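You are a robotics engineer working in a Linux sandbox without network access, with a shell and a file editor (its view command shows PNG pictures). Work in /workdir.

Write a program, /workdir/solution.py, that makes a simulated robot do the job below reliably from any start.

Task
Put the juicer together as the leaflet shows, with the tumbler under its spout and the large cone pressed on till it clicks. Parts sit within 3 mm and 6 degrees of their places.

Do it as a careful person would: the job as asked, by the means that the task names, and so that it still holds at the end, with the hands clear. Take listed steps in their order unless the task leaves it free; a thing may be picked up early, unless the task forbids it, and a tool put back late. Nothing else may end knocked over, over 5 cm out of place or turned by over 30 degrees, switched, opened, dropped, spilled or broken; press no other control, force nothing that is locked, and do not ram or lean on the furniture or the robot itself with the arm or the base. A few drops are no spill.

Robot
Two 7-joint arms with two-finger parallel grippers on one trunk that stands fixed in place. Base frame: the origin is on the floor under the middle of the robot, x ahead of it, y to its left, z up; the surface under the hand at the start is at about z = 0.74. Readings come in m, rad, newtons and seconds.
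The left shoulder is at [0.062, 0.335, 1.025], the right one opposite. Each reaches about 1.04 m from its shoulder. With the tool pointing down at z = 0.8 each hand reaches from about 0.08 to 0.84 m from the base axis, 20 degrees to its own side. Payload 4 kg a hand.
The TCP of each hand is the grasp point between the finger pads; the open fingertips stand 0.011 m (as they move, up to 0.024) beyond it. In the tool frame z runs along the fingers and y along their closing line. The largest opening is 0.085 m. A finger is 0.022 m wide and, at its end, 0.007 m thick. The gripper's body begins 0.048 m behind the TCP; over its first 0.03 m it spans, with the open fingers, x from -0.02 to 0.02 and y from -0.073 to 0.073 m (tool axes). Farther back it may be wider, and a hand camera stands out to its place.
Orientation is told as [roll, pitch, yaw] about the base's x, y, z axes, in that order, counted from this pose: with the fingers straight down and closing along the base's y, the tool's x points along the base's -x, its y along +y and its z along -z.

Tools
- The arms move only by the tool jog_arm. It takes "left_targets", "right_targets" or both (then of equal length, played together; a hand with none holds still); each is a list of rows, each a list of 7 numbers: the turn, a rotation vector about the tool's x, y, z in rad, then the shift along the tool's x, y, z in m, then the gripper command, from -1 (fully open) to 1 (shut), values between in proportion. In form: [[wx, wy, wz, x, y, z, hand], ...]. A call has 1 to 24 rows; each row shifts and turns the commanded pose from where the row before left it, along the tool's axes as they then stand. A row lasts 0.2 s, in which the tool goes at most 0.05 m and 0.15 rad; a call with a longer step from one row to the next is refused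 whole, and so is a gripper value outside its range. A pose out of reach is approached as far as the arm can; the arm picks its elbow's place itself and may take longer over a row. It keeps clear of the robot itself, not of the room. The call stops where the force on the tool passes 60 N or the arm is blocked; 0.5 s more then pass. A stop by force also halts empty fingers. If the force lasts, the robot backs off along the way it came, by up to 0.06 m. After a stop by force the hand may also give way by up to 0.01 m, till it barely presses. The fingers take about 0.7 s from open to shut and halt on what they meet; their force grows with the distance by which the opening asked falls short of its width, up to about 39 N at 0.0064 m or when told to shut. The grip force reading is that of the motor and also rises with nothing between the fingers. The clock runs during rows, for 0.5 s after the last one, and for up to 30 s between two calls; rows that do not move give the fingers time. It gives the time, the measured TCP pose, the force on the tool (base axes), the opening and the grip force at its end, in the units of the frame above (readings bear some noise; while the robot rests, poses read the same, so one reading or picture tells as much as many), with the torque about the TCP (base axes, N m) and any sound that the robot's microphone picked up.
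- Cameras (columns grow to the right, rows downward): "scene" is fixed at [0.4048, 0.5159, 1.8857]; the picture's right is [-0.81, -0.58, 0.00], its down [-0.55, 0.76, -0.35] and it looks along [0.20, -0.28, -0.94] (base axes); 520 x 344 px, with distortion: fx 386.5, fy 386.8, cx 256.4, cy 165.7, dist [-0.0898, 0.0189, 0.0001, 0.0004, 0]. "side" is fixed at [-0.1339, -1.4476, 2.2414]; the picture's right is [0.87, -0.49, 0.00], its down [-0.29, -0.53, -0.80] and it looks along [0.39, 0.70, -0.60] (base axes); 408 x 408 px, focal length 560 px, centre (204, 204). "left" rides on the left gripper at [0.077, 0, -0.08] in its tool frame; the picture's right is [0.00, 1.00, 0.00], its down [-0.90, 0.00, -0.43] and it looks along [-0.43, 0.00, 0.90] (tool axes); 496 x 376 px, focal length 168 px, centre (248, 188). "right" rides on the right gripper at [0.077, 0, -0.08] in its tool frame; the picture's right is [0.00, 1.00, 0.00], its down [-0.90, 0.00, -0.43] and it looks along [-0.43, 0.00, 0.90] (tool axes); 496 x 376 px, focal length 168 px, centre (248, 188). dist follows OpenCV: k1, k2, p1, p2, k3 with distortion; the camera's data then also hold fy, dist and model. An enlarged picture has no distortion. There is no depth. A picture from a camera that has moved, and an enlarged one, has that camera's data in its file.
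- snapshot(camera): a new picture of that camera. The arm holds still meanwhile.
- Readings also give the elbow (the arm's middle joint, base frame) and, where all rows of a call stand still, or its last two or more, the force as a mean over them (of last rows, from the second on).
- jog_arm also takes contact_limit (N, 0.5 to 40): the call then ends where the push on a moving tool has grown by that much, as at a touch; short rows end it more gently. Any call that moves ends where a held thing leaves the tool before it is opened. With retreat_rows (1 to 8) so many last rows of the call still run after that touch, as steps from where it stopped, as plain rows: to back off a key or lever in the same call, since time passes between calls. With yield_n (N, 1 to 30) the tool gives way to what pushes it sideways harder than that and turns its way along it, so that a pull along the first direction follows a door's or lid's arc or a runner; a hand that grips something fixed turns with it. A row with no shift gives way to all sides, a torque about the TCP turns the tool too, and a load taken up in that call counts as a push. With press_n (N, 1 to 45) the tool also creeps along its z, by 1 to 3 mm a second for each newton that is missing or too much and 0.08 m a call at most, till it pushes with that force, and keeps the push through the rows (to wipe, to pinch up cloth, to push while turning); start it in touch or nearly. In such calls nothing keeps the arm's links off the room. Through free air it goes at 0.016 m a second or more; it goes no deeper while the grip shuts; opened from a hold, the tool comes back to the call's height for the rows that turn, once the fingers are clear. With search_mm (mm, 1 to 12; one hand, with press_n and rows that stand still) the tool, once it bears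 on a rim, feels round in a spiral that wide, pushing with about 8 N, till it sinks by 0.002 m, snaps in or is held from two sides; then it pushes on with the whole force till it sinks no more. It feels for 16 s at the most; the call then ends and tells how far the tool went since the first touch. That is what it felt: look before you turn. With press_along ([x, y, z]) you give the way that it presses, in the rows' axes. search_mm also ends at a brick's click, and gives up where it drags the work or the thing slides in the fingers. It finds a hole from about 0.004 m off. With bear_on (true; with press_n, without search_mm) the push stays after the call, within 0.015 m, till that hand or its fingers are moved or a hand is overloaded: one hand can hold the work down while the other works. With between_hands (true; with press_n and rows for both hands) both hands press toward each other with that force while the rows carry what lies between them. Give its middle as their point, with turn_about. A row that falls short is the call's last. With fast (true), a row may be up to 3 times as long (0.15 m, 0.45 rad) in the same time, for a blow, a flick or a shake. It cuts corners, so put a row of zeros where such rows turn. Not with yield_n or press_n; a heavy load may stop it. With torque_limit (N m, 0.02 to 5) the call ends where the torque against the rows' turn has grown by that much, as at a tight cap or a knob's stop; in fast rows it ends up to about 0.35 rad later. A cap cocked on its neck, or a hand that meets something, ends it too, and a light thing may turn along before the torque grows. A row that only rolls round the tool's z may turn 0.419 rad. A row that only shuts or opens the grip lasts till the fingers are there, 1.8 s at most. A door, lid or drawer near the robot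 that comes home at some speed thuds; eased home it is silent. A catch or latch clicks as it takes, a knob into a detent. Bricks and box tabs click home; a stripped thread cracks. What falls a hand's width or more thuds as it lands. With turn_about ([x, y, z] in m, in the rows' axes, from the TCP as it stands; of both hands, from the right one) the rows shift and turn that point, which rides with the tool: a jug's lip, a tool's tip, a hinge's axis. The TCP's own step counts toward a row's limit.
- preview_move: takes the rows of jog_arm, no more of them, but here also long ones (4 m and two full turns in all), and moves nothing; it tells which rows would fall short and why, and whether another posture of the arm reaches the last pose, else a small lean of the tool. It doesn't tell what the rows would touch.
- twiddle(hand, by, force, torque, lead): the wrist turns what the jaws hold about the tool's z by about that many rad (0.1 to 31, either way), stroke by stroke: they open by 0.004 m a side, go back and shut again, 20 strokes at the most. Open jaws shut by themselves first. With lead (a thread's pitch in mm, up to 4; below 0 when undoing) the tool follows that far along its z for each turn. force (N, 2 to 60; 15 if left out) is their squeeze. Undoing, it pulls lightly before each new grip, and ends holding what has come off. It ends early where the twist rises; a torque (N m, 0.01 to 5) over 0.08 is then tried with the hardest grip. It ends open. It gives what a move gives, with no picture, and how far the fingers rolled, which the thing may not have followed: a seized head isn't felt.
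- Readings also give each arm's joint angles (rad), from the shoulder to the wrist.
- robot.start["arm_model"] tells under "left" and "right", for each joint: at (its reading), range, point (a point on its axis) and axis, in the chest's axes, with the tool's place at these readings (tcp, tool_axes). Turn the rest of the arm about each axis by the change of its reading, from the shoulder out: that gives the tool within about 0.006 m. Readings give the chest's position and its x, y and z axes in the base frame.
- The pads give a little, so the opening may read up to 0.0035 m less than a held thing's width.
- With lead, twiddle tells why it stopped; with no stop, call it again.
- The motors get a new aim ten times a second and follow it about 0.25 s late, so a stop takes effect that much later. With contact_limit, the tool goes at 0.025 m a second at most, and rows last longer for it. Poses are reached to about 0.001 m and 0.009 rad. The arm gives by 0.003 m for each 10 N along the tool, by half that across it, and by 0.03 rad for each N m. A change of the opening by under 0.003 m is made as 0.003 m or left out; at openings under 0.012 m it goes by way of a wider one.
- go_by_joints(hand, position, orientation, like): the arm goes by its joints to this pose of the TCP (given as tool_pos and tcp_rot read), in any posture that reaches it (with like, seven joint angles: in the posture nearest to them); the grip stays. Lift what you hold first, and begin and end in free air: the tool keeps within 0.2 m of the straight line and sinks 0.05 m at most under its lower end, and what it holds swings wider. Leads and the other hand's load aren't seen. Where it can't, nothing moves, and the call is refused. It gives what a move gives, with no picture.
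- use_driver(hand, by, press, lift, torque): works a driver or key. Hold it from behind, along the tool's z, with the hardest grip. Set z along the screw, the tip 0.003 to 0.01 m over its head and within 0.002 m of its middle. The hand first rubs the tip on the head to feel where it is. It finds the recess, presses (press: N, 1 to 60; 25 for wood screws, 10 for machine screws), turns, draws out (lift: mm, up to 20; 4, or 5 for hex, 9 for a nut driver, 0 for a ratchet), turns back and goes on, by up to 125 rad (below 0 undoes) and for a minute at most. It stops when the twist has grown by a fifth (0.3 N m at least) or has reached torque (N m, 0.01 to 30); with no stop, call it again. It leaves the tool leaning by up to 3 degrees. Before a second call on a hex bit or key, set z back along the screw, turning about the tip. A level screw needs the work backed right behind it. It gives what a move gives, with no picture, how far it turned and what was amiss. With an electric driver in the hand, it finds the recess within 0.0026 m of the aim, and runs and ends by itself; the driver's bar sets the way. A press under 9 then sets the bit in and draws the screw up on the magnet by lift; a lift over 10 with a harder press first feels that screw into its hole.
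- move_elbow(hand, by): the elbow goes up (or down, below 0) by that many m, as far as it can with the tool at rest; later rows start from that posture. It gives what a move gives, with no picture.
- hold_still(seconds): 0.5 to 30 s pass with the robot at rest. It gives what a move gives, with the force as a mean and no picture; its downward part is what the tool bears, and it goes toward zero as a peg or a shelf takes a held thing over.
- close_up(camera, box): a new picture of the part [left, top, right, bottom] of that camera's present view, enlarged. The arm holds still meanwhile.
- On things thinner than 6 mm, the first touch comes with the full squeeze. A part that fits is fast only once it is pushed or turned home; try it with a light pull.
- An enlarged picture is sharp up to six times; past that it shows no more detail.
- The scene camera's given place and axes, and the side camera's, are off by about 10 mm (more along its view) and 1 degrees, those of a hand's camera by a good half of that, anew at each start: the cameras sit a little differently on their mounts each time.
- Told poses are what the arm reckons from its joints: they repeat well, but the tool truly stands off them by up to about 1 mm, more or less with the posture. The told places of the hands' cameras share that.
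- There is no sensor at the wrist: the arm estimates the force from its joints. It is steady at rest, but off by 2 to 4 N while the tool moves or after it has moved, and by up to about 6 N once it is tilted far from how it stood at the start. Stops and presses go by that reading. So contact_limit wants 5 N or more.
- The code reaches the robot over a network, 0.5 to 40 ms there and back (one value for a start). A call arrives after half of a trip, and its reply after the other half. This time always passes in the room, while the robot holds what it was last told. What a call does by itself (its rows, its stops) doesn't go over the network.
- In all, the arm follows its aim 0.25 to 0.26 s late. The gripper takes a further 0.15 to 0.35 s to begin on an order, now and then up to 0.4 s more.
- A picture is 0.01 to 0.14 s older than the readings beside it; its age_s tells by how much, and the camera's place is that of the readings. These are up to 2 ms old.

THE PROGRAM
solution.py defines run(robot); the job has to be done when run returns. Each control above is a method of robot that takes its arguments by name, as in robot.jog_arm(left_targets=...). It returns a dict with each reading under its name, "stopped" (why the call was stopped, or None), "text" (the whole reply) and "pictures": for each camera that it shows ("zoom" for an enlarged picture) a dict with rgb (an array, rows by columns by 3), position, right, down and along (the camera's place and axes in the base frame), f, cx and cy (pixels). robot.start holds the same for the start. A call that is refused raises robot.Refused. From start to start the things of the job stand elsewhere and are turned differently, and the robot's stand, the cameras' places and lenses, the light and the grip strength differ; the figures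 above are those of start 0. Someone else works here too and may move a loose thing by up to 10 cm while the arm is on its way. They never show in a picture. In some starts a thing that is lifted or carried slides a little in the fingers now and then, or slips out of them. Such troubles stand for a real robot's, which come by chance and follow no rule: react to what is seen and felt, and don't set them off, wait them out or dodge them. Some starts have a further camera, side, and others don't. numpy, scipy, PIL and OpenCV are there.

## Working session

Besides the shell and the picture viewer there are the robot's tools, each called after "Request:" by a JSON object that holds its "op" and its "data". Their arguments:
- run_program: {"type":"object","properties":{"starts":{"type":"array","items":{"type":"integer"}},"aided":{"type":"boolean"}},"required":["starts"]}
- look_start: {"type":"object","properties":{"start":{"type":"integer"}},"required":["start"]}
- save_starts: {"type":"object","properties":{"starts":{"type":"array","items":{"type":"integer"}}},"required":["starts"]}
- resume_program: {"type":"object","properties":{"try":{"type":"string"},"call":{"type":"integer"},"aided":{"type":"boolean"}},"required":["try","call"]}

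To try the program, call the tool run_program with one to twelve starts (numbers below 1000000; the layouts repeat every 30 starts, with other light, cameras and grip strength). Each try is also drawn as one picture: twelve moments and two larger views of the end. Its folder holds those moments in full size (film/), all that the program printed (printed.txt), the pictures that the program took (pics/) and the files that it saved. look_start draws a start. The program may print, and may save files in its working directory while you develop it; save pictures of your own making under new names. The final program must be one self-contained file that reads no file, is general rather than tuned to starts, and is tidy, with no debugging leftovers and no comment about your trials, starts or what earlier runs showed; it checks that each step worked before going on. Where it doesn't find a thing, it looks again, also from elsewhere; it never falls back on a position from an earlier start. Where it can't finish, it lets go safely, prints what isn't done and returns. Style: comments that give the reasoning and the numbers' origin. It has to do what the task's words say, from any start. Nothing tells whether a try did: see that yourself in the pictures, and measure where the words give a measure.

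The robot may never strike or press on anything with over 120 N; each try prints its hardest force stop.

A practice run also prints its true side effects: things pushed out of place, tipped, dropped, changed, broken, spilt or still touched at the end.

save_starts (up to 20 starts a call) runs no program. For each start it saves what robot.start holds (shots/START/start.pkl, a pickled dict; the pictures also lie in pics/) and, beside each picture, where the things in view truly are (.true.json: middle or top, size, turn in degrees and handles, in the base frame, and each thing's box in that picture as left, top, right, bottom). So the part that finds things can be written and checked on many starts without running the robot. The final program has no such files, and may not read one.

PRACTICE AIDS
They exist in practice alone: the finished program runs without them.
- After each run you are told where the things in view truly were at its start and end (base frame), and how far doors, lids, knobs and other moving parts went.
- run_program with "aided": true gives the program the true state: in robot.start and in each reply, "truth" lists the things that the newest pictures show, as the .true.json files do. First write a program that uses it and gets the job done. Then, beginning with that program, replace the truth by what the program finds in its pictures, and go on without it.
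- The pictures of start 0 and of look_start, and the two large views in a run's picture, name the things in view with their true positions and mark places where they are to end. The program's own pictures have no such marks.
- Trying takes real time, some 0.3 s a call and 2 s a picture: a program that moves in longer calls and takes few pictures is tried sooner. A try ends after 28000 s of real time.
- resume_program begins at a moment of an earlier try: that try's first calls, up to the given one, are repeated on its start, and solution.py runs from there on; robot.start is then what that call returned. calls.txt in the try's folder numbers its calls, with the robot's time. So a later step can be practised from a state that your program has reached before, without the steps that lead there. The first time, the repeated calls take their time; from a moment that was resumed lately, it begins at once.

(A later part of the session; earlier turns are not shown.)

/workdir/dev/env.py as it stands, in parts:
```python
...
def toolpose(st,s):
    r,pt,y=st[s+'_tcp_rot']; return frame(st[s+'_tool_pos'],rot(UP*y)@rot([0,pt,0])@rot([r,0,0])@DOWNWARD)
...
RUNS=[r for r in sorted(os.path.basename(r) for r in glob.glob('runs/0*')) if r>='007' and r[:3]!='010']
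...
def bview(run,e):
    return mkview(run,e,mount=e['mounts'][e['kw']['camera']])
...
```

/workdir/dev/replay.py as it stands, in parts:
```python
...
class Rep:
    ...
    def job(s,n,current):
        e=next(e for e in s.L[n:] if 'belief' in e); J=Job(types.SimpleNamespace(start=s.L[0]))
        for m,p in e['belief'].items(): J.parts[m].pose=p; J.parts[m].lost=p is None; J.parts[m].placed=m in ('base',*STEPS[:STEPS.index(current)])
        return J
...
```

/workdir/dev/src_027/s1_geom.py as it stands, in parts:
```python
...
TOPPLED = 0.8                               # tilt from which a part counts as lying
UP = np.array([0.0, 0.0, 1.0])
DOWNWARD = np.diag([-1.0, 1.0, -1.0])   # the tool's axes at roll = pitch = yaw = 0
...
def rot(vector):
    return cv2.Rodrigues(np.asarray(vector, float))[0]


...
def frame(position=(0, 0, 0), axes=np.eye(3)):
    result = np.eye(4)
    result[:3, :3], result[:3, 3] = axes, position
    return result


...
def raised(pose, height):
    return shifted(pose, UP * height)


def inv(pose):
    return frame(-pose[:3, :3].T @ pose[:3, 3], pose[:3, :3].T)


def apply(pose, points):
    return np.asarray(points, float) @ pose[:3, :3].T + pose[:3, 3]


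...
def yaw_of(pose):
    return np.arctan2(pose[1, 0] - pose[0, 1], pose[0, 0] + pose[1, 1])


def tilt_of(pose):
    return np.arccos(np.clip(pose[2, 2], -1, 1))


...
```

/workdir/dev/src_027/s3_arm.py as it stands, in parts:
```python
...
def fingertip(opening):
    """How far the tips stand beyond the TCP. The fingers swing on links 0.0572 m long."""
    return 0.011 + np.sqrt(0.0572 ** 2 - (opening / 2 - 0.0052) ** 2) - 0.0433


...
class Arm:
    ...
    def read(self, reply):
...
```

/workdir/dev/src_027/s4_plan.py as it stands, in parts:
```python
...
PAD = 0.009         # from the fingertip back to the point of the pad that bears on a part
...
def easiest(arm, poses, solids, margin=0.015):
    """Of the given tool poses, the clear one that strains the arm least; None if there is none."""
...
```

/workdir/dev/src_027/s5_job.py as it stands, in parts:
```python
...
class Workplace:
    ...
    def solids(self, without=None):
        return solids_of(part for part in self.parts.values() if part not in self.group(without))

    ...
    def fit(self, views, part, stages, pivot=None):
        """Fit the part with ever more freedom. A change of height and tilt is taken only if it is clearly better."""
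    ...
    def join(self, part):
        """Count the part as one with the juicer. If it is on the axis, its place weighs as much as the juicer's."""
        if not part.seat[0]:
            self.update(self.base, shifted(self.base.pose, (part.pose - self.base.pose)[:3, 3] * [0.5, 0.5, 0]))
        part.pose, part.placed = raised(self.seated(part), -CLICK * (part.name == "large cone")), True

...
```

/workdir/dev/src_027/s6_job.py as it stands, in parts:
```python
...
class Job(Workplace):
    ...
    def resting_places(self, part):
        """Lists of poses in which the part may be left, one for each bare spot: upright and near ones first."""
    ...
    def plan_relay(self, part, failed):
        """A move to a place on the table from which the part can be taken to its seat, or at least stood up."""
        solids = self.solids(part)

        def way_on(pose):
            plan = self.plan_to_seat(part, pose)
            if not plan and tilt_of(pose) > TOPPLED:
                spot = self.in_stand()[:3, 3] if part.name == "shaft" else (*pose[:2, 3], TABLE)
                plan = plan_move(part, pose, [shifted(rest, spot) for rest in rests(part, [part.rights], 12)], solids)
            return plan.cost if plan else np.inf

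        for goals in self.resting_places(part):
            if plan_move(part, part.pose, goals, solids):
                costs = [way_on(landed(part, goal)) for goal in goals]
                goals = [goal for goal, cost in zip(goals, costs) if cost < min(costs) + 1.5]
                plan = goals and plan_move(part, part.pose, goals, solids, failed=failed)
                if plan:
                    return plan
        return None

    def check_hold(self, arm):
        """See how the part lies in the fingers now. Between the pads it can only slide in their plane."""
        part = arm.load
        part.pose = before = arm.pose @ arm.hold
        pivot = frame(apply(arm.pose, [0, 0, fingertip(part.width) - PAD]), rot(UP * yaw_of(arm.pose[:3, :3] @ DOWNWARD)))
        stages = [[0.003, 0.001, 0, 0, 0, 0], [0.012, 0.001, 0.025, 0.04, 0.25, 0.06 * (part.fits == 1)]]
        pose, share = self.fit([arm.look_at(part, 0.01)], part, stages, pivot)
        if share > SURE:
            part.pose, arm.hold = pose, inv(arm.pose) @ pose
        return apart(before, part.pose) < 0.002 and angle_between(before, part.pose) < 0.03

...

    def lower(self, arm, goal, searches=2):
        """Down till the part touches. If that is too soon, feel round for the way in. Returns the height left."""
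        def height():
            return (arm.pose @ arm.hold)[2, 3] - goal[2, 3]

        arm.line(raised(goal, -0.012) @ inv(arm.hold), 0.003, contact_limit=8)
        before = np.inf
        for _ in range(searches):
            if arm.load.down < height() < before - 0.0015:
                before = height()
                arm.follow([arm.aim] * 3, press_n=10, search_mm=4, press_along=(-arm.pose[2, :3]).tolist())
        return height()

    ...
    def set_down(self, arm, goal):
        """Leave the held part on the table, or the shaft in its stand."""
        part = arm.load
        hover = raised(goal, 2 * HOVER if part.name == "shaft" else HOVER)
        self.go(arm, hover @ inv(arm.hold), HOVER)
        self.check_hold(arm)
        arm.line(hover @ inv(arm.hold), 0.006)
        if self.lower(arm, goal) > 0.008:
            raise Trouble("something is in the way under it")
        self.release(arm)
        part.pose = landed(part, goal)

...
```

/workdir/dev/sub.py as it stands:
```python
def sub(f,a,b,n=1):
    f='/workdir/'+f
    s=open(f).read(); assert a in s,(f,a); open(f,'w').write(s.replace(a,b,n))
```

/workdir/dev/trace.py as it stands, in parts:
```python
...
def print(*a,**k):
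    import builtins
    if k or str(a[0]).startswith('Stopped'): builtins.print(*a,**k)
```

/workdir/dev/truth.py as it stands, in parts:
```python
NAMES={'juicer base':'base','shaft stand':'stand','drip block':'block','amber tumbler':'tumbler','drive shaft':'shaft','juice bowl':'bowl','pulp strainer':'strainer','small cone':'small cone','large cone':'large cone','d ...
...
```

```bash
cd /workdir && for f in dev/replay.py dev/ov.py dev/sub.py dev/rep.sh dev/fin.py dev/env.py; do echo "#### $f"; cat $f; done; ls dev; df -h /workdir | tail -1
```

```text
#### dev/replay.py
# helpers to rebuild a Job from a logged call
exec(open('dev/env.py').read())
import types
for _f in ('s5_job','s6_job'): exec(compile(open(f'src/{_f}.py').read(),_f,'exec'))
class Rep:
    def __init__(s,run):
        s.run=run; s.L=load(run); s.G={e['kw']['camera']:bview(run,e).table_colour() for e in s.L if e['call']=='close_up' and 'calibrate' in e['tag'] and e['kw']['box'][0]<5}
    def views(s,a,b,pat=''):
        vs=[bview(s.run,e) for e in s.L[a:b+1] if e['call']=='close_up' and re.search(pat,e['tag'])]
        for v in vs: v.grey=s.G[v.side]
        return vs
    def job(s,n,current):
        e=next(e for e in s.L[n:] if 'belief' in e); J=Job(types.SimpleNamespace(start=s.L[0]))
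        for m,p in e['belief'].items(): J.parts[m].pose=p; J.parts[m].lost=p is None; J.parts[m].placed=m in ('base',*STEPS[:STEPS.index(current)])
        return J
    def true(s,n,name):
        return next(t for e in s.L[n:] for t in e.get('truth') or [] if e['pics'] and NAMES.get(t['name'])==name)
#### dev/ov.py
# overlay of the belief (at the time of the NEXT picture or this one) on pictures: ov.py run n1,n2,... [part]
exec(open('dev/env.py').read())
run=sys.argv[1]; L=load(run); ims=[];lab=[]
E=[L[int(n)] for n in sys.argv[2].split(',')] if sys.argv[2][0].isdigit() else shots(run,sys.argv[2])
for e in E:
    v=bview(run,e); B={n:p for n,p in e['belief'].items() if p is not None}
    names=sys.argv[3].split(',') if len(sys.argv)>3 else []
    im=draw(v,[(one(n),B[n]) for n in names if n in B],2,[(SHAPES[m],p) for m,p in B.items() if m not in names],.7,mask=bool(names))
    ims.append(cv2.resize(im,None,fx=.5,fy=.5,interpolation=cv2.INTER_AREA)); lab.append(f"{e['n']} {e['tag'][-40:]}")
montage(ims,'v/a.png',min(len(ims),3 if len(ims)<10 else 4),1 if len(ims)<10 else .8,lab)
#### dev/sub.py
def sub(f,a,b,n=1):
    f='/workdir/'+f
    s=open(f).read(); assert a in s,(f,a); open(f,'w').write(s.replace(a,b,n))
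#### dev/rep.sh
#!/bin/bash
cd /workdir
for r in runs/$1_*; do echo -n "${r#*start}: "; tail -1 $r/trace.txt | sed 's/  */ /g' | tr '\n' ' '; awk '/find_sag/&&NF==5{printf "%s ",$5} /attend ========/{n=$5 $6} /misfit/&&$4<9{printf "%s %s|",substr(n,1,2),$4}' $r/trace.txt; echo; grep -E "TROUBLE|STOP" $r/trace.txt | grep -v "held thing" | sed 's/  */ /g' | cut -c1-110; done
#### dev/fin.py
exec(open('dev/env.py').read())
P=make_parts(); A=[]
names=("block","tumbler","shaft","bowl","strainer","small cone","large cone","cover")
print(names)
for run in [r for r in RUNS if re.search(sys.argv[1],r)]:
    L=load(run); T={}
    for e in L[::-1]:
        for k,v in true_poses(e.get('truth') or []).items(): T.setdefault(k,v)
        if len(T)>=10: break
    ax=np.mean([T[n][:2,3] for n in ('base','shaft','small cone','large cone') if np.linalg.norm((T[n]-T['base'])[:2,3])<.004],0)
    B=T['base'].copy(); B[:2,3]=ax
    row=[np.linalg.norm((inv(B)@T[n])[:3,3]-[P[n].seat[0],0,P[n].seat[1]])*1e3 for n in names]
    row+=[np.linalg.norm((T['tumbler']-T['block'])[:2,3])*1e3,np.linalg.norm((T['cover']-T['strainer'])[:2,3])*1e3,np.linalg.norm((T['bowl']-T['strainer'])[:2,3])*1e3]
    print(run,np.array(row)); A.append(row)
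print(np.median(A,0))
#### dev/env.py
import sys,time,glob,re,os; sys.path[:0]=['dev','.']
for _f in ('s1_geom','s2_shapes','s2_view','s3_arm','s4_plan'): exec(compile(open(f'src/{_f}.py').read(),_f,'exec'))
exec(open('dev/truth.py').read())
from lg import load,pic,pickle,montage
np.set_printoptions(precision=1,floatmode="fixed",suppress=True,linewidth=190)
def toolpose(st,s):
    r,pt,y=st[s+'_tcp_rot']; return frame(st[s+'_tool_pos'],rot(UP*y)@rot([0,pt,0])@rot([r,0,0])@DOWNWARD)
MOUNTS=pickle.load(open('dev/mounts.pkl','rb')) if os.path.exists('dev/mounts.pkl') else {}
def mkview(run,e,mask=True,mount=None):
    s=e['kw']['camera']; p=pic(e)
    v=View(p,raised(toolpose(e['state'],s),-e.get('sags',{}).get(s,0)),MOUNTS.get((run,s),CAMERA) if mount is None else mount,e['state'][s+'_finger_gap'] if mask else None)
    v.rgb=p['rgb']; v.e=e; v.run=run; v.side=s; return v
def shots(run,pat): return [e for e in load(run) if e['pics'] and e['call']!='start' and re.search(pat,e['tag'])]
def one(n): return [(SHAPES[n],np.eye(4))]
def draw(v,items,k=2,others=(),gamma=1,mask=True,crop=None):
    im=cv2.resize((255*(v.rgb/255.)**gamma).astype(np.uint8),None,fx=k,fy=k,interpolation=cv2.INTER_CUBIC)
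    if mask:
        for c in cv2.findContours(cv2.resize(v.free,None,fx=k,fy=k).round().astype(np.uint8),cv2.RETR_LIST,cv2.CHAIN_APPROX_NONE)[0]: cv2.drawContours(im,[c],0,(0,128,255),1)
    U=[]
    for body,pose in items:
        for u in v.project(v.edges(body,pose,others,400)[0]):
            U.append(u*k)
            if np.all(np.abs(u)<5000): cv2.circle(im,(int(round((u[0]+.5)*k-.5)),int(round((u[1]+.5)*k-.5))),2,(0,255,0),-1)
    if crop:
        c=(np.min(U,0)+np.max(U,0))/2; h=max(np.ptp(U,axis=0))/2*1.2
        im=cv2.warpAffine(im,np.array([[crop/2/h,0,crop/2-c[0]*crop/2/h],[0,crop/2/h,crop/2-c[1]*crop/2/h]]),(crop,crop),flags=cv2.INTER_AREA)
    return im
def dpose(a,b):
    q=inv(a)@b; return np.r_[q[:3,3]*1e3,np.degrees(rotvec(q[:3,:3]))]
RUNS=[r for r in sorted(os.path.basename(r) for r in glob.glob('runs/0*')) if r>='007' and r[:3]!='010']
def truths(e):
    T=true_poses(e.get('truth') or []); tilt={NAMES.get(t['name']):t.get('tilt',0) for t in e.get('truth') or []}
    return T,tilt
def oth(T,n): return [(SHAPES[m],p) for m,p in T.items() if m!=n]
def bview(run,e):
    return mkview(run,e,mount=e['mounts'][e['kw']['camera']])
BEST=pickle.load(open('dev/best.pkl','rb')) if os.path.exists('dev/best.pkl') else {}
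def tview(run,e): return mkview(run,e,mount=BEST.get((run,e['kw']['camera']),e.get('mounts',{}).get(e['kw']['camera'])))
K.pkl
best.pkl
bund.py
c1.py
c2.py
c3.py
cal.py
calls.py
clk.py
env.py
fin.py
fix.pkl
fix2.pkl
g0.py
g1.py
g2.py
hooks.py
lg.py
mounts.pkl
moves.py
o1.py
o2.py
o3.py
o4.py
offs.py
offs2.py
ot.py
ov.py
post.py
pr.sh
pts.pkl
rep.sh
replay.py
sab.py
sab2.py
slips.py
spy.py
src_015
src_017
src_019
src_021
src_022
src_023
src_024
src_025
src_026
src_027
sub.py
sum.py
t0.py
t1.py
t10.py
t11.py
t12.py
t13.py
t14.py
t15.py
t16.py
t17.py
t2.py
t3.py
t4.py
t5.py
t6.py
t7.py
t8.py
t9.py
t_ax.py
t_ax2.py
t_ax3.py
t_ax4.py
t_c.py
t_cal.py
t_col.py
t_fit.py
t_ly.py
t_ly2.py
t_s.py
t_s2.py
t_set.py
t_thr.py
t_z.py
t_z2.py
t_z3.py
tfall.py
tplan.py
tr.sh
trace.py
truth.py
tshove.py
tsweep.py
tune.py
tune2.py
vis0.py
x1.py
x2.py
x3.py
x4.py
x_lib.py
y1.py
y2.py
y3.py
/dev/vda        252G   11G   71G  14% /
```

```bash
cd /workdir && sed -n 270,282p src/s5_job.py; cat dev/truth.py dev/spy.py dev/hooks.py dev/trace.py; cat dev/t_fit.py; cat dev/offs2.py
```

```text
                                 [0.003, 0.003, 0.005, 0, 0, 0.02], self.shapes(self.base))
            if share > CLEAR:
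                arm.sag = pose[2, 3] - TABLE
                arm.pose, arm.aim, self.base.pose = (raised(each, -arm.sag) for each in (arm.pose, arm.aim, pose))

    def seated(self, part):
        """The part's pose if it is exactly on its seat, turned as it is now."""
        return self.base.pose @ upright(part.seat[0], 0, part.seat[1], yaw_of(inv(self.base.pose) @ part.pose))

    def join(self, part):
        """Count the part as one with the juicer. If it is on the axis, its place weighs as much as the juicer's."""
        if not part.seat[0]:
            self.update(self.base, shifted(self.base.pose, (part.pose - self.base.pose)[:3, 3] * [0.5, 0.5, 0]))
NAMES={'juicer base':'base','shaft stand':'stand','drip block':'block','amber tumbler':'tumbler','drive shaft':'shaft','juice bowl':'bowl','pulp strainer':'strainer','small cone':'small cone','large cone':'large cone','dust cover':'cover'}
def true_poses(things):
    out={}
    for t in things:
        n=NAMES.get(t['name'])
        if n is None or 'centre' not in t: continue
        y=np.radians(t['yaw']); off={'base':.036,'bowl':.016}.get(n,0)
        yaw=y-np.pi/2
        out[n]=upright(t['centre'][0]-off*np.cos(yaw),t['centre'][1]-off*np.sin(yaw),t['foot_top_z'][0],yaw)
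    return out
import pickle, traceback
LOG=[]; TAG=['']
class Spy:
    def __init__(s,r): s.r=r; s.start=r.start; s.Refused=r.Refused; s.n=0; s.keep('start',{},r.start)
    def keep(s,name,kw,rep):
        e={k:v for k,v in rep.items() if k not in('pictures','arm_model')}
        e['pics']={c:{**{k:v for k,v in p.items() if k!='rgb'},'png':cv2.imencode('.png',p['rgb'])[1]} for c,p in (rep.get('pictures') or {}).items()}
        e.update(call=name,kw=kw,tag=TAG[0],n=s.n); LOG.append(e); s.n+=1
    def __getattr__(s,name):
        f=getattr(s.r,name)
        def g(**kw):
            rep=f(**kw); s.keep(name,kw,rep); return rep
        return g
def dump(): pickle.dump(LOG,open('log.pkl','wb'))
_HOOKS='''
_wrap(Workplace,'calibrate'); _wrap(Workplace,'survey',lambda s,a,*x:a.side); _wrap(Workplace,'look_round',lambda s,c,r,*a:f'{c*1e3} {r}')
_wrap(Workplace,'candidates',None,lambda r,s,p,v,c,sp,*a,**k:f'{p.name} {len(r)} {_SC[0]} z{sp[2]} {_err(p,r[0]) if r else None}')
_wrap(Workplace,'fit',None,lambda r,s,v,p,*a:f'{TAG[0].split("/")[-1].split(":")[0]}{len(v)} {p.name} {r[1]:.2f} {_err(p,r[0])} moved {(r[0][:3,3]-p.pose[:3,3])*1e3}')
_wrap(Workplace,'measure'); _wrap(Workplace,'sight_juicer'); _wrap(Workplace,'confirm',None,None); _wrap(Job,'check_hold'); _wrap(Workplace,'glance')
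_wrap(Workplace,'examine',lambda s,p,*a:p.name)
_wrap(Job,'attend',lambda s,p,**k:'======== '+p.name+' early'*len(k))
_wrap(Job,'misfit',None,lambda r,s,p:f'{r:.2f} '+(_rel(p.name) if r<9 else ''))
[_wrap(Job,_n,None,lambda r,*a:_plan(r)) for _n in ('plan_relay','plan_room','plan_nudge')]; _wrap(Job,'shove',lambda s,a,p,pl:p.name,lambda r,s,a,p,pl:f'{(p.pose-pl.goal)[:3,3]*1e3}')
_wrap(Job,'take',lambda s,a,p,g:f'{a.side} lean {_lean(g)}/{_lean(p.pose@g)}',lambda r,s,a,p,g:f'gap {a.gap*1e3:.1f}')
_wrap(Job,'seat',lambda s,a,*x:''); _wrap(Job,'set_down',lambda s,a,*x:''); _wrap(Job,'back_off')
_wrap(Job,'work_in',lambda s,a,*x:_rel(a.load.name),lambda r,s,a,g,h:f'{((a.pose@a.hold)[:3,3]-g[:3,3])*1e3}')
_wrap(Job,'lower',None,lambda r,s,a,*g:f'{r*1e3:.1f} F {a.force} '+('searched' if 'search_mm' in LOG[-1]['kw'] else ''))
_wrap(Workplace,'find_sag',None,lambda r,s,a:f'{a.side} {a.sag*1e3:.1f}'); _wrap(Job,'click',lambda *a:'',lambda *a:'ok'); _wrap(Arm,'unwind',lambda s:s.side)
_scan=scan; _SC=[0]
def scan(*a):
    r=_scan(*a); _SC[0]='/'.join(f'{x[0]:.2f}'[1:] for x in r[:2]); return r
def _lean(g): return round(np.degrees(np.arctan2(g[2,0],-g[2,2])))
def _plan(pl): return pl and f'{pl.side} cost {pl.cost:.1f} lean {_lean(pl.grasp)} goal {pl.goal[:3,3]*1e3} tilt {np.degrees(tilt_of(pl.goal)):.0f}'
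'''


# ---- development tracer
import time as _time, functools as _ft
_TR=open('trace.txt','w'); _DEPTH=[0]; _JOB=[None]; _TRUE={}; _NOW=[0.0]
np.set_printoptions(precision=1,floatmode="fixed",suppress=True,linewidth=190)
def _say(*a): print(f'{len(LOG)-1:4} {_NOW[0]:6.1f}','  '*_DEPTH[0],*a,file=_TR,flush=True)
_keep=Spy.keep
def _keep2(s,name,kw,rep):
    _keep(s,name,kw,rep); _NOW[0]=rep.get('t',_NOW[0])
    if rep.get('pictures'):
        _TRUE.clear(); _TRUE.update({NAMES.get(t['name']):t for t in rep.get('truth') or []})
        if _JOB[0]: LOG[-1]['belief']={n:p.pose for n,p in _JOB[0].parts.items()}; LOG[-1]['sags']={s:a.sag for s,a in _JOB[0].arms.items()}; LOG[-1]['mounts']={s:a.mount for s,a in _JOB[0].arms.items()}
    if rep.get('heard'): _say('HEARD',rep['heard'])
    if name=='jog_arm' and len(kw)==1 and 'click' not in TAG[0]:
        f=np.array(rep[next(iter(kw))[:-8]+'_wrist_force'])
        if np.linalg.norm(f)>12: _say('STOP? force',f,TAG[0][-40:])
    st=rep.get('stopped')
    if st and 'as much as was asked' not in st: _say('STOP',st[:110])
Spy.keep=_keep2
def _err(part,pose=None):
    pose=part.pose if pose is None else pose
    if pose is None: return 'None'
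    t=_TRUE.get(part.name); s=f'tilt {np.degrees(tilt_of(pose)):.1f}'
    if not t: return s+f' at {pose[:3,3]*1e3}'
    T=true_poses([t])[part.name]; off={'base':.036,'bowl':.016}.get(part.name,0)
    d=(apply(pose,[off,0,part.height/2])-t['centre'])*1e3
    per={'base':360,'bowl':360,'block':180,'shaft':60,'small cone':60}.get(part.name)
    return s+f"/{t['tilt']} err {d}"+(f" yaw {wrap(np.degrees(yaw_of(pose)-yaw_of(T)),per):.1f}" if per else '')
def _rel(name):
    if name not in _TRUE or 'base' not in _TRUE: return ''
    T=true_poses([_TRUE[name],_TRUE['base']]); q=inv(T['base'])@T[name]
    return f"TRUE rel {q[:3,3]*1e3} yaw {np.degrees(yaw_of(q)):.0f} tilt {_TRUE[name]['tilt']}"
def _wrap(cls,name,before=None,after=None):
    f=getattr(cls,name)
    @_ft.wraps(f)
    def g(s,*a,**k):
        if isinstance(s,Workplace): _JOB[0]=s
        old=TAG[0]; p=next((x for x in a if isinstance(x,Part)),None) or next((x.load for x in a if isinstance(x,Arm) and x.load),None)
        TAG[0]=old+'/'+name+(':'+p.name if p else '')
        if before: _say(name,before(s,*a,**k)); _DEPTH[0]+=1
        try: r=f(s,*a,**k)
        except Trouble as x:
            if not getattr(x,'told',0): _say('TROUBLE in',name,x); x.told=1
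            raise
        finally: TAG[0]=old; _DEPTH[0]-=bool(before)
        if after: _say(name,after(r,s,*a,**k))
        return r
    setattr(cls,name,g)
def _plan(pl): return pl and f'{pl.side} cost {pl.cost:.1f} lean {np.degrees(np.arcsin(pl.grasp[2,0])):.0f} goal {pl.goal[:3,3]*1e3}'
exec(_HOOKS)
_run=run
def run(robot):
    robot=Spy(robot); t=_time.time()
    try: _run(robot)
    except Exception: traceback.print_exc(); _say(traceback.format_exc())
    robot.snapshot(camera='scene'); bad=[]; worst=0
    for n,p in make_parts().items():
        if n not in STEPS: continue
        if n not in _TRUE or 'base' not in _TRUE: bad.append(n+'?'); continue
        T=true_poses([_TRUE[n],_TRUE['base']]); q=inv(T['base'])@T[n]; d=np.hypot(q[0,3]-p.seat[0],q[1,3])*1e3; worst=max(worst,d)
        if d>3 or abs(q[2,3]-p.seat[1]+.002*(n=='large cone'))>.0011 or _TRUE[n]['tilt']>3: bad.append(n)
    _say('END',bad or 'OK',f'{worst:.1f}','real',round(_time.time()-t),'cpu',round(_time.process_time()))
    dump()
def print(*a,**k):
    import builtins
    if k or str(a[0]).startswith('Stopped'): builtins.print(*a,**k)
import re,glob,sys,numpy as np
np.set_printoptions(precision=2,suppress=True)
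D={}
for f in glob.glob(f'runs/{sys.argv[1]}_*/trace.txt'):
    seated=set(); 
    for l in open(f):
        m=re.search(r'attend ======== (.*)',l)
        if m: cur=m[1].strip(); post=False
        if ' work_in ' in l: post=True
        m=re.search(r'fit (\w+?)(\d) ([a-z ]+) ([\d.]+) tilt \S+ err \[(.*?)\]',l)
        if m and float(m[4])>.45: D.setdefault((m[3],m[1],m[2],post),[]).append([float(m[4]),*map(float,m[5].split())])
for k in sorted(D):
    v=np.array(D[k]); v=v[np.abs(v[:,1:]).max(1)<6]
    if len(v)>5: print(k,len(v),'mean',v.mean(0),'sd',v.std(0))
exec(open('dev/env.py').read())
name=sys.argv[1]; A=[]
for run in [r for r in RUNS if re.search(sys.argv[2],r)]:
    L=load(run); S=[e for e in L if re.search(f'seat:{name}',e['tag'])]
    if not S: continue
    last=S[-1]['n']; w=[e for e in L[last-14:last+1] if 'lower' in e['tag']]
    if not w: continue
    def axis(e):
        T=true_poses(e.get('truth') or [])
        return np.mean([T[n][:2,3] for n in ('base','shaft','small cone','large cone') if n in T and np.linalg.norm((T[n]-T['base'])[:2,3])<.004],0)
    b=next(e for e in L[w[0]['n']::-1] if e['pics']); a=next(e for e in L[w[-1]['n']+1:] if e['pics'])
    try: Tb=true_poses(b['truth']); Ta=true_poses(a['truth']); ax=axis(b); Te=true_poses(L[-1]['truth'])
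    except KeyError: continue
    e=w[-1]; s=next(k[:-8] for k in e['kw'] if k.endswith('_targets'))
    hold=inv(toolpose(b['state'],s))@b['belief'][name]; B=a['belief']['base'][:2,3]
    row=[B-ax,(b['belief'][name]-Tb[name])[:2,3],(toolpose(L[w[0]['n']-1],s)@hold)[:2,3]-B,(toolpose(e,s)@hold)[:2,3]-B,(toolpose(L[e['n']+1],s)@hold)[:2,3]-B,Ta[name][:2,3]-ax,Te[name][:2,3]-axis(L[-1])]
    row=np.array(row)*1e3; A.append(row); print(run,s[0],*row)
print('baseerr holderr hover low released after end'); print(*np.mean(A,0)); print(*np.std(A,0))
```

```bash
cd /workdir && cat > dev/t_hold.py <<'EOF'
exec(open('dev/replay.py').read())
for run in [r for r in RUNS if re.search(sys.argv[1],r)]:
    R=Rep(run)
    for e in R.L:
        m=re.search(r'check_hold:(\w+ cone)',e['tag'])
        if not m or e['call']!='close_up': continue
        name=m[1]; J=R.job(e['n'],name); part=J.parts[name]; v=bview(run,e); s=e['kw']['camera']
        tool=raised(toolpose(e['state'],s),-e['sags'][s]) if 'sags' in e else toolpose(e['state'],s)
        pivot=frame(apply(tool,[0,0,fingertip(part.width)-PAD]),rot(UP*yaw_of(tool[:3,:3]@DOWNWARD)))
        t=next((t for t in e['truth'] if NAMES.get(t['name'])==name),None)
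        out=[]
        A=[[0.003,0.001,0,0,0,0],[0.012,0.001,0.025,0.04,0.25,0]]
        for stages in (A,[A[0],[0.008,0.001,0.015,0,0,np.pi/part.repeats],[0.012,0.001,0.025,0.04,0.25,0.06]]):
            t0=time.time(); pose,share=J.fit([v],part,stages,pivot)
            out.append(f"{share:.2f} {(apply(pose,[0,0,part.height/2])-t['centre'])*1e3 if t else ''} tilt {np.degrees(tilt_of(pose)):.1f} {time.time()-t0:.1f}s")
        print(run[-8:],e['n'],name[:5],t and t['tilt'],' | '.join(out),flush=True)
EOF
timeout 560 python dev/t_hold.py '027_start(128|129|130|131|132)'
```

```text
start128 238 small 0 0.72 [0.8 0.4 0.4] tilt 0.0 0.5s | 0.72 [0.8 0.4 0.4] tilt 0.0 1.2s
start128 241 small 3 0.60 [ 0.8  0.4 -0.7] tilt 3.5 0.5s | 0.70 [1.1 0.1 0.0] tilt 3.9 1.2s
start128 243 small 1 0.62 [ 0.2  0.7 -0.2] tilt 0.2 0.5s | 0.72 [0.4 0.4 0.4] tilt 0.6 1.1s
start128 250 small 1 0.59 [ 0.4  1.1 -0.7] tilt 0.6 0.5s | 0.67 [ 0.4  0.8 -0.5] tilt 0.6 1.2s
start128 257 small 0 0.59 [-0.2  0.4 -0.4] tilt 0.3 0.5s | 0.70 [0.0 0.2 0.2] tilt 0.3 1.1s
start128 264 small 1 0.59 [-0.2  0.1 -0.3] tilt 0.3 0.6s | 0.70 [-0.1 -0.2 -0.3] tilt 0.5 1.1s
start128 300 large 0 0.69 [-0.2  0.0  0.1] tilt 0.0 0.5s | 0.69 [-0.2  0.0  0.1] tilt 0.0 1.2s
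start128 303 large 1 0.09 [-0.6 -0.6  8.6] tilt 0.3 0.5s | 0.52 [ 0.2  0.1 -0.7] tilt 0.3 1.1s
start128 311 large 3 0.16 [-0.5  0.0  8.9] tilt 0.6 0.5s | 0.39 [ 0.2 -0.0  4.6] tilt 0.6 1.1s
start128 317 large 1 0.25 [ 1.0  0.1 -6.0] tilt 2.1 0.5s | 0.63 [-0.1 -0.2  0.7] tilt 0.1 1.2s
start128 323 large 0 0.21 [-1.2 -0.0 -5.9] tilt 3.6 0.5s | 0.56 [-0.4 -0.4  0.4] tilt 0.1 1.1s
start128 330 large 0 0.13 [-0.6 -0.5  9.3] tilt 0.2 0.5s | 0.54 [ 0.1  0.2 -0.2] tilt 0.2 1.3s
start128 336 large 0 0.20 [ 0.3 -1.6 -7.4] tilt 3.6 0.5s | 0.55 [-0.4 -0.7 -0.8] tilt 0.4 1.2s
start128 342 large 0 0.26 [ -1.7  -0.4 -15.4] tilt 4.1 0.5s | 0.67 [-0.9  0.2 -0.5] tilt 0.3 1.2s
start128 348 large 0 0.25 [ -0.7  -0.0 -15.1] tilt 3.5 0.5s | 0.67 [-0.1  0.5 -0.9] tilt 0.3 1.2s
start128 354 large 0 0.16 [-1.3  0.6  9.0] tilt 0.1 0.5s | 0.68 [ 0.3  0.3 -1.8] tilt 0.1 1.2s
start128 360 large 1 0.22 [ 0.3  1.0 -4.1] tilt 3.1 0.5s | 0.59 [-0.3 -0.2 -1.0] tilt 0.6 1.1s
start128 366 large 0 0.24 [-1.1 -0.5 -6.3] tilt 2.0 0.5s | 0.67 [-0.7  0.4 -1.5] tilt 0.1 1.2s
start128 374 large 1 0.24 [ -0.4  -0.1 -14.7] tilt 2.5 0.5s | 0.67 [ 0.1  0.2 -1.6] tilt 0.4 1.1s
start128 380 large 0 0.24 [ 0.5 -0.2 -4.7] tilt 1.6 0.5s | 0.69 [ 0.1  0.8 -0.7] tilt 0.1 1.3s
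start128 386 large 1 0.28 [ 1.1  0.8 -2.4] tilt 1.1 0.5s | 0.62 [ 0.3  0.1 -1.4] tilt 0.7 1.1s
start128 417 large 0 0.79 [0.8 0.0 0.2] tilt 0.0 0.4s | 0.79 [0.8 0.0 0.2] tilt 0.0 1.0s
start128 419 large 0 0.79 [0.6 0.6 0.4] tilt 0.3 0.4s | 0.79 [0.6 0.6 0.4] tilt 0.3 0.9s
start129 236 small 0 0.74 [0.3 0.4 0.2] tilt 0.0 0.5s | 0.74 [0.3 0.4 0.2] tilt 0.0 1.1s
start129 239 small 0 0.71 [-0.0 -0.6  0.2] tilt 0.1 0.5s | 0.71 [-0.0 -0.6  0.2] tilt 0.1 1.1s
start129 246 small 0 0.70 [-0.2 -0.2  0.2] tilt 0.1 0.5s | 0.70 [-0.2 -0.2  0.2] tilt 0.1 1.1s
start129 253 small 1 0.71 [-0.6  0.1  0.0] tilt 0.5 0.5s | 0.71 [-0.6  0.1  0.0] tilt 0.5 1.1s
start129 260 small 0 0.71 [ 0.2 -0.6  0.6] tilt 0.3 0.6s | 0.71 [ 0.2 -0.6  0.6] tilt 0.3 1.2s
start129 267 small 0 0.71 [-0.6 -0.4 -0.3] tilt 0.2 0.5s | 0.71 [-0.6 -0.4 -0.3] tilt 0.2 1.1s
start129 304 large 0 0.82 [-0.0  0.0 -0.1] tilt 0.0 0.5s | 0.82 [-0.0  0.0 -0.1] tilt 0.0 1.1s
start129 307 large 0 0.76 [-0.4  0.3  0.4] tilt 0.1 0.5s | 0.76 [-0.4  0.3  0.4] tilt 0.1 1.2s
start130 232 small 0 0.77 [ 0.3  0.6 -0.0] tilt 0.0 0.5s | 0.77 [ 0.3  0.6 -0.0] tilt 0.0 1.1s
start130 235 small 1 0.62 [-0.9  0.0 -1.7] tilt 0.9 0.5s | 0.69 [-0.1 -0.2 -0.6] tilt 0.2 1.2s
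start130 237 small 1 0.61 [-0.6  1.1 -0.9] tilt 0.1 0.5s | 0.72 [0.5 0.4 1.0] tilt 1.9 1.1s
start130 243 small 1 0.59 [-0.6  1.0 -1.5] tilt 0.1 0.5s | 0.71 [0.5 0.4 0.2] tilt 1.7 1.2s
start130 250 small 1 0.58 [-0.9  0.5 -1.7] tilt 0.5 0.5s | 0.66 [-0.6  0.7 -1.5] tilt 0.5 1.2s
start130 281 large 0 0.79 [ 1.0 -1.0  2.0] tilt 0.1 0.5s | 0.79 [ 1.0 -1.0  2.0] tilt 0.1 1.1s
start130 315 large 115 0.72 [-4.2  5.2 -4.4] tilt 112.4 0.2s | 0.72 [-4.2  5.3 -4.4] tilt 112.4 0.7s
start130 317 large 33 0.44 [ 1.9 -2.6 -6.5] tilt 29.9 0.5s | 0.44 [ 1.9 -2.6 -6.5] tilt 29.9 1.1s
start130 356 large 0 0.79 [-0.2 -0.5 -0.4] tilt 0.1 0.5s | 0.79 [-0.2 -0.5 -0.4] tilt 0.1 1.1s
start130 359 large 0 0.76 [ 0.5  0.6 -0.1] tilt 0.2 0.5s | 0.76 [ 0.5  0.6 -0.1] tilt 0.2 1.0s
start131 230 small 0 0.71 [0.2 0.0 0.0] tilt 0.0 0.5s | 0.71 [0.2 0.0 0.0] tilt 0.0 1.1s
start131 233 small 0 0.68 [-0.4  0.5 -0.1] tilt 0.1 0.5s | 0.68 [-0.4  0.5 -0.1] tilt 0.1 1.1s
start131 266 large 0 0.75 [ 0.4  1.3 -0.3] tilt 0.0 0.5s | 0.75 [ 0.4  1.3 -0.3] tilt 0.0 1.0s
start131 269 large 0 0.74 [-0.1  0.2 -0.5] tilt 0.2 0.5s | 0.74 [-0.1  0.2 -0.5] tilt 0.2 1.1s
start132 265 small 0 0.70 [-0.3 -0.1  0.2] tilt 0.0 0.5s | 0.70 [-0.3 -0.1  0.2] tilt 0.0 1.0s
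start132 268 small 0 0.68 [-0.2  0.1 -0.3] tilt 0.1 0.5s | 0.68 [-0.2  0.1 -0.3] tilt 0.1 1.1s
start132 299 large 0 0.72 [-0.7  0.3 -0.4] tilt 0.1 0.5s | 0.72 [-0.7  0.3 -0.4] tilt 0.1 1.0s
start132 302 large 0 0.76 [ 0.3 -0.4  0.4] tilt 0.1 0.5s | 0.76 [ 0.3 -0.4  0.4] tilt 0.1 1.0s
```

```bash
cd /workdir && python - <<'EOF'
exec(open('dev/sub.py').read())
sub('src/s6_job.py','''        stages = [[0.003, 0.001, 0, 0, 0, 0], [0.012, 0.001, 0.025, 0.04, 0.25, 0.06 * (part.fits == 1)]]
''','''        rolls = part.repeats > 0 and not part.faces     # a round part can also turn, which shows if it has ribs or a spout
        stages = [[0.003, 0.001, 0, 0, 0, 0], [0.012, 0.001, 0.025, 0.04, 0.25, 0.06 * rolls]]
        if part.name.endswith("cone") and tilt_of(before) < TOPPLED:
            stages.insert(1, [0.008, 0.001, 0.015, 0, 0, np.pi / part.repeats])
''')
sub('src/s6_job.py','''            for goals in self.resting_places(part):
                tool = easiest(arm, [raised(goal, 0.04) @ inv(arm.hold) for goal in goals], self.solids(part), 0.008)
                if tool is not None and arm.load:
                    with suppress(Trouble):
                        self.set_down(arm, raised(tool @ arm.hold, -0.04))
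''','''            tries = 2
            for goals in self.resting_places(part):
                tool = easiest(arm, [raised(goal, 0.04) @ inv(arm.hold) for goal in goals], self.solids(part), 0.008)
                if tool is not None and arm.load and tries:
                    tries -= 1
                    with suppress(Trouble):
                        self.set_down(arm, raised(tool @ arm.hold, -0.04))
''')
sub('src/s6_job.py','''        if self.lower(arm, goal) > 0.008:''','''        if self.lower(arm, goal, 2 * (part.name == "shaft")) > 0.008:''')
sub('src/s6_job.py','''def lower(self, arm, goal, searches=2):''','''def lower(self, arm, goal, searches):''')
EOF
python dev/fin.py '^02[67]'; python dev/offs2.py cover '^02[67]'; python dev/t_fit.py '02[67]' | grep -E "cover|tumbler|block"
```

```text
('block', 'tumbler', 'shaft', 'bowl', 'strainer', 'small cone', 'large cone', 'cover')
026_start105 [0.6 0.6 0.8 0.6 0.8 0.7 2.1 1.6 0.0 1.4 1.0]
026_start106 [0.4 0.4 0.3 1.5 1.6 0.8 2.0 1.2 0.0 1.0 1.1]
026_start107 [1.0 0.9 0.5 0.3 1.0 0.5 2.1 1.0 1.0 0.0 0.8]
026_start108 [0.9 2.0 0.5 0.5 0.5 0.5 2.1 1.0 2.8 1.4 0.3]
026_start109 [0.3 2.0 0.3 0.4 0.3 0.3 2.0 0.3 2.0 0.0 0.3]
026_start120 [1.3 1.0 0.8 0.5 0.8 0.7 2.1 0.8 1.0 0.0 0.4]
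026_start121 [1.1 1.2 0.1 1.1 0.1 0.1 2.0 1.4 1.4 1.4 1.2]
026_start122 [0.7 0.7 0.0 1.4 1.0 0.0 2.0 1.4 0.0 1.0 0.9]
026_start123 [0.5 1.0 0.4 0.3 0.4 0.6 2.1 0.4 1.0 0.0 0.1]
026_start124 [0.5 1.0 0.8 0.9 1.3 0.2 2.0 1.3 1.0 0.0 1.0]
026_start125 [  0.3   1.6   0.3   0.9 338.3 396.2 483.8 423.1   1.4 698.9 311.4]
026_start126 [1.6 0.5 0.7 0.9 0.7 0.3 2.0 1.7 1.4 1.0 0.4]
027_start125 [0.7 0.4 0.5 1.1 1.0 0.5 2.1 1.0 1.0 0.0 0.5]
027_start127 [2.0 2.0 0.1 0.3 1.0 0.1 2.0 1.0 0.0 2.0 1.1]
027_start128 [1.0 1.4 0.2 1.3 1.5 0.2 2.0 1.0 1.0 1.0 0.4]
027_start129 [1.2 0.4 0.5 0.6 1.0 0.5 2.1 0.5 1.4 1.4 0.6]
027_start130 [0.6 1.4 0.1 0.0 0.9 0.1 2.0 1.3 1.0 1.0 0.9]
027_start131 [1.4 1.0 0.1 0.4 1.1 0.1 2.0 1.1 1.0 0.0 0.7]
027_start132 [0.9 0.9 0.7 1.2 2.1 0.3 2.0 3.1 0.0 1.0 0.9]
027_start133 [1.2 0.2 0.3 0.6 1.3 0.3 2.0 1.3 1.0 0.0 1.1]
027_start134 [0.9 0.9 0.5 0.5 1.0 0.5 2.1 1.7 0.0 1.0 1.3]
027_start135 [0.3 1.3 0.6 0.7 0.4 0.4 2.0 1.1 1.0 1.0 0.3]
027_start136 [0.7 0.9 0.6 0.4 0.6 0.5 2.1 0.5 1.4 1.0 0.3]
027_start98 [0.5 0.5 0.7 0.5 0.3 0.3 2.0 0.7 0.0 1.0 0.2]
[0.8 0.9 0.5 0.6 1.0 0.4 2.0 1.1 1.0 1.0 0.7]
026_start105 l [-0.0  0.3] [ 0.7 -0.4] [0.5 0.1] [ 1.6 -0.4] [ 1.6 -0.4] [ 1.5 -0.4] [ 1.5 -0.4]
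026_start106 l [0.8 0.2] [1.3 1.3] [-0.3 -0.4] [-0.6  0.1] [-1.1 -0.4] [-1.2 -0.1] [-1.2 -0.1]
026_start107 l [-0.2 -0.3] [ 0.1 -0.2] [ 0.2 -0.0] [ 0.5 -0.9] [-0.5 -0.7] [-0.9 -0.5] [-0.9 -0.5]
026_start108 l [0.7 0.9] [ 0.3 -0.2] [-0.3 -0.5] [ 0.8 -0.6] [-0.1 -0.4] [0.5 0.8] [0.5 0.8]
026_start109 l [-0.2  0.3] [-0.5  0.2] [ 0.5 -0.5] [2.1 0.2] [ 1.3 -0.4] [0.3 0.0] [0.3 0.0]
026_start120 l [-0.2 -0.2] [0.2 0.2] [0.1 0.3] [ 1.6 -0.7] [ 1.3 -0.5] [ 0.5 -0.6] [ 0.5 -0.6]
026_start121 l [-0.0  0.5] [-0.6 -0.1] [0.2 0.1] [ 1.7 -1.3] [ 1.9 -0.9] [ 1.0 -0.9] [ 1.0 -0.9]
026_start122 l [0.7 0.1] [ 1.6 -0.1] [-0.0  0.5] [ 0.9 -0.2] [-0.5 -0.3] [-1.0  1.0] [-1.0  1.0]
026_start123 l [-0.2  0.1] [ 0.5 -0.7] [0.1 0.2] [ 1.4 -1.1] [ 0.7 -0.3] [ 0.0 -0.4] [ 0.0 -0.4]
026_start124 l [1.5 0.3] [0.8 0.7] [0.4 0.8] [0.8 0.0] [0.8 0.0] [ 1.0 -0.8] [ 1.0 -0.8]
026_start126 l [ 0.2 -0.0] [-0.6  0.4] [-0.1  0.5] [ 0.4 -0.8] [-1.8 -0.4] [-1.7  0.1] [-1.7  0.1]
027_start125 l [ 0.7 -2.2] [ 1.2 -1.0] [0.4 0.1] [0.5 0.4] [0.1 0.0] [-0.5 -0.9] [-0.5 -0.9]
027_start127 l [0.3 1.5] [1.4 0.8] [-0.0  0.7] [ 1.5 -0.1] [ 1.5 -0.1] [1.0 0.1] [1.0 0.1]
027_start128 l [0.8 0.7] [ 0.6 -0.0] [-0.3  0.5] [ 0.4 -0.1] [-0.4  0.0] [-1.0  0.2] [-1.0  0.2]
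027_start129 l [-0.5  0.2] [1.2 0.1] [-0.6  0.1] [ 0.5 -0.0] [ 0.6 -0.1] [ 0.5 -0.2] [ 0.5 -0.2]
027_start130 l [-0.2  0.3] [1.3 0.7] [-0.9 -0.6] [ 1.2 -0.8] [ 1.1 -0.8] [ 1.0 -0.9] [ 1.0 -0.9]
027_start131 l [0.3 0.4] [ 0.1 -0.7] [ 0.3 -0.2] [0.2 0.3] [0.2 0.3] [0.0 1.1] [0.0 1.1]
027_start132 l [ 0.4 -0.1] [-1.6 -0.3] [-0.1 -0.6] [ 1.5 -0.2] [ 1.5 -0.2] [3.0 0.7] [3.0 0.7]
027_start133 l [0.3 0.5] [-1.4  0.0] [-0.0  0.4] [ 1.2 -0.8] [ 1.2 -0.8] [ 1.3 -0.1] [ 1.3 -0.1]
027_start134 l [0.1 0.1] [ 0.5 -0.2] [0.4 0.0] [-0.1 -0.1] [-1.2  0.7] [-1.5  0.9] [-1.5  0.9]
027_start135 l [ 0.4 -0.5] [ 0.5 -0.7] [-0.0 -0.2] [ 0.1 -0.0] [-1.6 -0.6] [-1.0 -0.4] [-1.0 -0.4]
027_start136 l [ 0.3 -0.2] [-0.2 -0.9] [0.7 0.5] [ 2.6 -0.5] [ 0.6 -0.3] [0.3 0.4] [0.3 0.4]
027_start98 l [-1.0  0.1] [-2.8  1.2] [ 0.0 -0.3] [ 0.8 -0.9] [ 0.0 -0.3] [0.0 0.7] [0.0 0.7]
baseerr holderr hover low released after end
[0.2 0.1] [ 0.2 -0.0] [0.0 0.1] [ 0.9 -0.4] [ 0.3 -0.3] [ 0.1 -0.0] [ 0.1 -0.0]
[0.5 0.6] [1.0 0.6] [0.4 0.4] [0.7 0.5] [1.0 0.4] [1.1 0.6] [1.1 0.6]
('block', 'check_hold', '1', False) 52 mean [ 0.8   0.22 -0.2   0.13] sd [0.07 0.75 0.61 0.78]
('block', 'check_hold', '1', True) 6 mean [ 0.79  0.93 -1.28  1.45] sd [0.02 0.56 0.81 1.31]
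('block', 'confirm', '1', False) 25 mean [ 0.85  0.23 -0.12  0.  ] sd [0.05 0.87 0.55 0.  ]
('block', 'confirm', '1', True) 25 mean [ 0.91  0.25 -0.06  0.  ] sd [0.02 0.74 0.69 0.  ]
('block', 'measure', '1', False) 50 mean [ 0.82  0.22 -0.22  0.  ] sd [0.06 0.86 0.78 0.  ]
('cover', 'check_hold', '1', False) 52 mean [0.73 0.05 0.16 0.07] sd [0.05 1.04 0.52 0.47]
('cover', 'confirm', '1', False) 35 mean [0.69 0.86 0.47 0.  ] sd [0.05 0.88 0.76 0.  ]
('cover', 'confirm', '1', True) 24 mean [0.69 0.29 0.34 0.  ] sd [0.04 0.72 0.68 0.  ]
('cover', 'confirm', '2', False) 25 mean [0.78 0.36 0.22 0.  ] sd [0.03 0.83 0.87 0.  ]
('cover', 'confirm', '2', True) 17 mean [ 0.77 -0.31  0.32  0.  ] sd [0.02 1.   0.75 0.  ]
('cover', 'measure', '1', False) 48 mean [0.75 0.27 0.05 0.  ] sd [0.05 0.74 0.66 0.  ]
('tumbler', 'check_hold', '1', False) 50 mean [ 0.78 -0.05 -0.09 -0.28] sd [0.06 0.61 0.65 0.52]
('tumbler', 'confirm', '1', False) 47 mean [0.82 0.17 0.03 0.  ] sd [0.09 0.67 0.67 0.  ]
('tumbler', 'confirm', '1', True) 27 mean [ 0.85  0.05 -0.46  0.  ] sd [0.12 0.69 0.99 0.  ]
('tumbler', 'confirm', '2', False) 7 mean [ 0.73 -0.01  0.1   0.  ] sd [0.01 0.73 0.52 0.  ]
('tumbler', 'measure', '1', False) 50 mean [ 0.82  0.1  -0.    0.  ] sd [0.07 0.57 0.58 0.  ]
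```

```bash
cd /workdir && cat dev/tune2.py; python dev/ov.py 027_start132 'cover' cover; grep -A40 "======== cover" runs/027_start132/trace.txt | cut -c1-170 | head -60
```

```text
exec(open('dev/env.py').read())
def collect(m,pat,runs=('014','015'),cond=lambda e,T:True):
    V=[]
    for run in RUNS:
        if run[:3] not in runs or (run,'left') not in BEST: continue
        for e in shots(run,pat):
            T,tl=truths(e)
            if m in T and tl[m]<1 and cond(e,T):
                v=tview(run,e); v.T=T; v.P0=T[m].copy(); v.x=np.zeros(6); V.append(v)
    return V
def tune(m,V,make,p,sig,its=5,reach=2.5,yaw=.004):
    K=list(p); x0=np.array([p[k] for k in K],float); x=x0.copy(); sg=np.array([sig.get(k,1.5) for k in K]); n=len(K)
    ps=np.array([.0007,.0007,.0005,.003,.003,yaw])
    for it in range(its):
        S=make(**dict(zip(K,x))); D=[]
        for i in range(n):
            for d in (1e-3,-1e-3):
                S2=make(**dict(zip(K,x+d*np.eye(n)[i])))
                if len(S2.points)==len(S.points): break
            D.append((S2.points-S.points)/d)
        from scipy.spatial import cKDTree; tree=cKDTree(S.points); body=[(S,np.eye(4))]
        H=np.diag(1/sg**2); g=(x-x0)/sg**2; sc=[]; rr=[]
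        for v in V:
            O=oth(v.T,m); place=lambda y:displaced(v.P0,frame(v.camera[:3,3]),[*y[:5],0])@spin(y[5])
            for sub in range(2):
                P=place(v.x); pts,nr=v.edges(body,P,O)
                if len(pts)<10: break
                mm=np.maximum((pts-v.camera[:3,3])@v.camera[:3,2],.02)/v.focal; px=max(2,min(8,round(reach*1e-3*(1-.7*it/its)/np.median(mm))))
                f,tr=v.match(pts,nr,px); loc=apply(inv(P),pts); idx=tree.query(loc)[1]
                res=lambda y,l=loc:((v.project(apply(place(y),l))-f)*nr).sum(1)
                r=res(v.x); w=tr/(1+(r/(.4*px))**2)*(mm/.0012)**2
                A=np.column_stack([(res(v.x+1e-5*np.eye(6)[i])-r)/1e-5 for i in range(6)])
                Haa=A.T@(A*w[:,None])+np.diag(1/ps**2); ga=A.T@(w*r)+v.x/ps**2
                if sub:
                    B=np.column_stack([(res(v.x,loc+.01*d[idx])-r)/.01 for d in D]); Hab=A.T@(B*w[:,None])
                    H+=B.T@(B*w[:,None])-Hab.T@np.linalg.solve(Haa,Hab); g+=B.T@(w*r)-Hab.T@np.linalg.solve(Haa,ga)
                    sc.append(support([v],body,P,O)[0]); rr.append(np.sqrt((tr*np.minimum(r*mm*1e3,1)**2).sum()/(tr.sum()+1e-9)))
                v.x=v.x-np.linalg.solve(Haa,ga)
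        x=x-np.linalg.solve(H,g)
        print(it,'support',np.percentile(sc,[10,50,90])*100,'rms',round(np.median(rr),3),'pose',np.array([v.x for v in V]).std(0)*1e3,flush=True)
    sd=np.sqrt(np.diag(np.linalg.inv(H)))
    print(', '.join(f'{k}={a:.1f}' for k,a in zip(K,x))); print(' '.join(f'{k}:{s:.2f}' for k,s in zip(K,sd)))
    return dict(zip(K,x))
 338  559.1  attend ======== cover
 338  559.1    examine cover
 340  563.8      fit confirm1 cover 0.61 tilt 0.0/0 err [ 0.2 -1.1  0.0] moved [0.6 0.3 0.0]
 342  567.2      fit confirm2 cover 0.72 tilt 0.0/0 err [ 0.2 -1.0  0.0] moved [0.6 0.4 0.0]
 342  567.2    misfit 96.86 
 342  567.2    examine base
 344  572.2      fit confirm1 base 0.61 tilt 0.0/0 err [-0.1 -0.1  0.0] yaw 0.7 moved [-0.7 -0.3  0.0]
 346  577.7      fit confirm2 base 0.66 tilt 0.0/0 err [0.2 0.2 0.0] yaw -0.1 moved [-0.6 -0.4  0.0]
 347  577.7    fit measure1 large cone 0.65 tilt 0.0/0 err [0.5 0.1 0.0] moved [ 0.3 -0.4  0.0]
 347  577.7    take left lean 10/10
 350  585.8      fit measure1 cover 0.70 tilt 0.0/0 err [-0.5 -1.5  0.0] moved [-0.7 -0.5  0.0]
 357  590.5      fit measure1 cover 0.71 tilt 0.0/0 err [-0.3 -1.3  0.0] moved [0.1 0.2 0.0]
 358  592.5    take gap 23.8
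 360  593.4    fit check_hold1 cover 0.69 tilt 0.1/0 err [-0.6 -0.8 -0.2] moved [ 0.3 -0.4  0.0]
 360  593.4    seat 
 363  601.4      fit check_hold1 cover 0.68 tilt 0.3/0 err [-0.8 -0.4 -1.0] moved [ 0.0 -0.0  0.0]
 364  601.4      work_in TRUE rel [ -1.9  -0.4 212.0] yaw -6 tilt 0
 368  608.8        lower -0.5 F [1.0 0.7 2.5] 
 368  608.8      work_in [ 1.5 -0.2 -0.5]
 373  613.8    examine cover
 376  615.1      fit confirm1 cover 0.64 tilt 0.0/0 err [-1.1 -0.1  0.0] moved [1.5 0.6 0.0]
 378  618.5      fit confirm2 cover 0.73 tilt 0.0/0 err [-1.6 -1.8  0.0] moved [ 1.0 -1.1  0.0]
 378  618.5    misfit 0.37 TRUE rel [ -2.6  -1.6 156.0] yaw -7 tilt 0
 378  618.5  attend ======== tumbler
 378  618.5    examine tumbler
 379  624.5      unwind left
 384  633.9      fit confirm1 tumbler 0.71 tilt 0.0/0 err [-0.6  0.0 -0.0] moved [-1.5  1.3  0.0]
 387  642.0      fit confirm2 tumbler 0.73 tilt 0.0/0 err [-1.2 -0.0 -0.0] moved [-2.1  1.2  0.0]
 387  642.0    misfit 0.61 TRUE rel [110.3  -0.8  30.0] yaw 46 tilt 0
 390  650.2  END ['cover'] 3.0 real 1525 cpu 118
```

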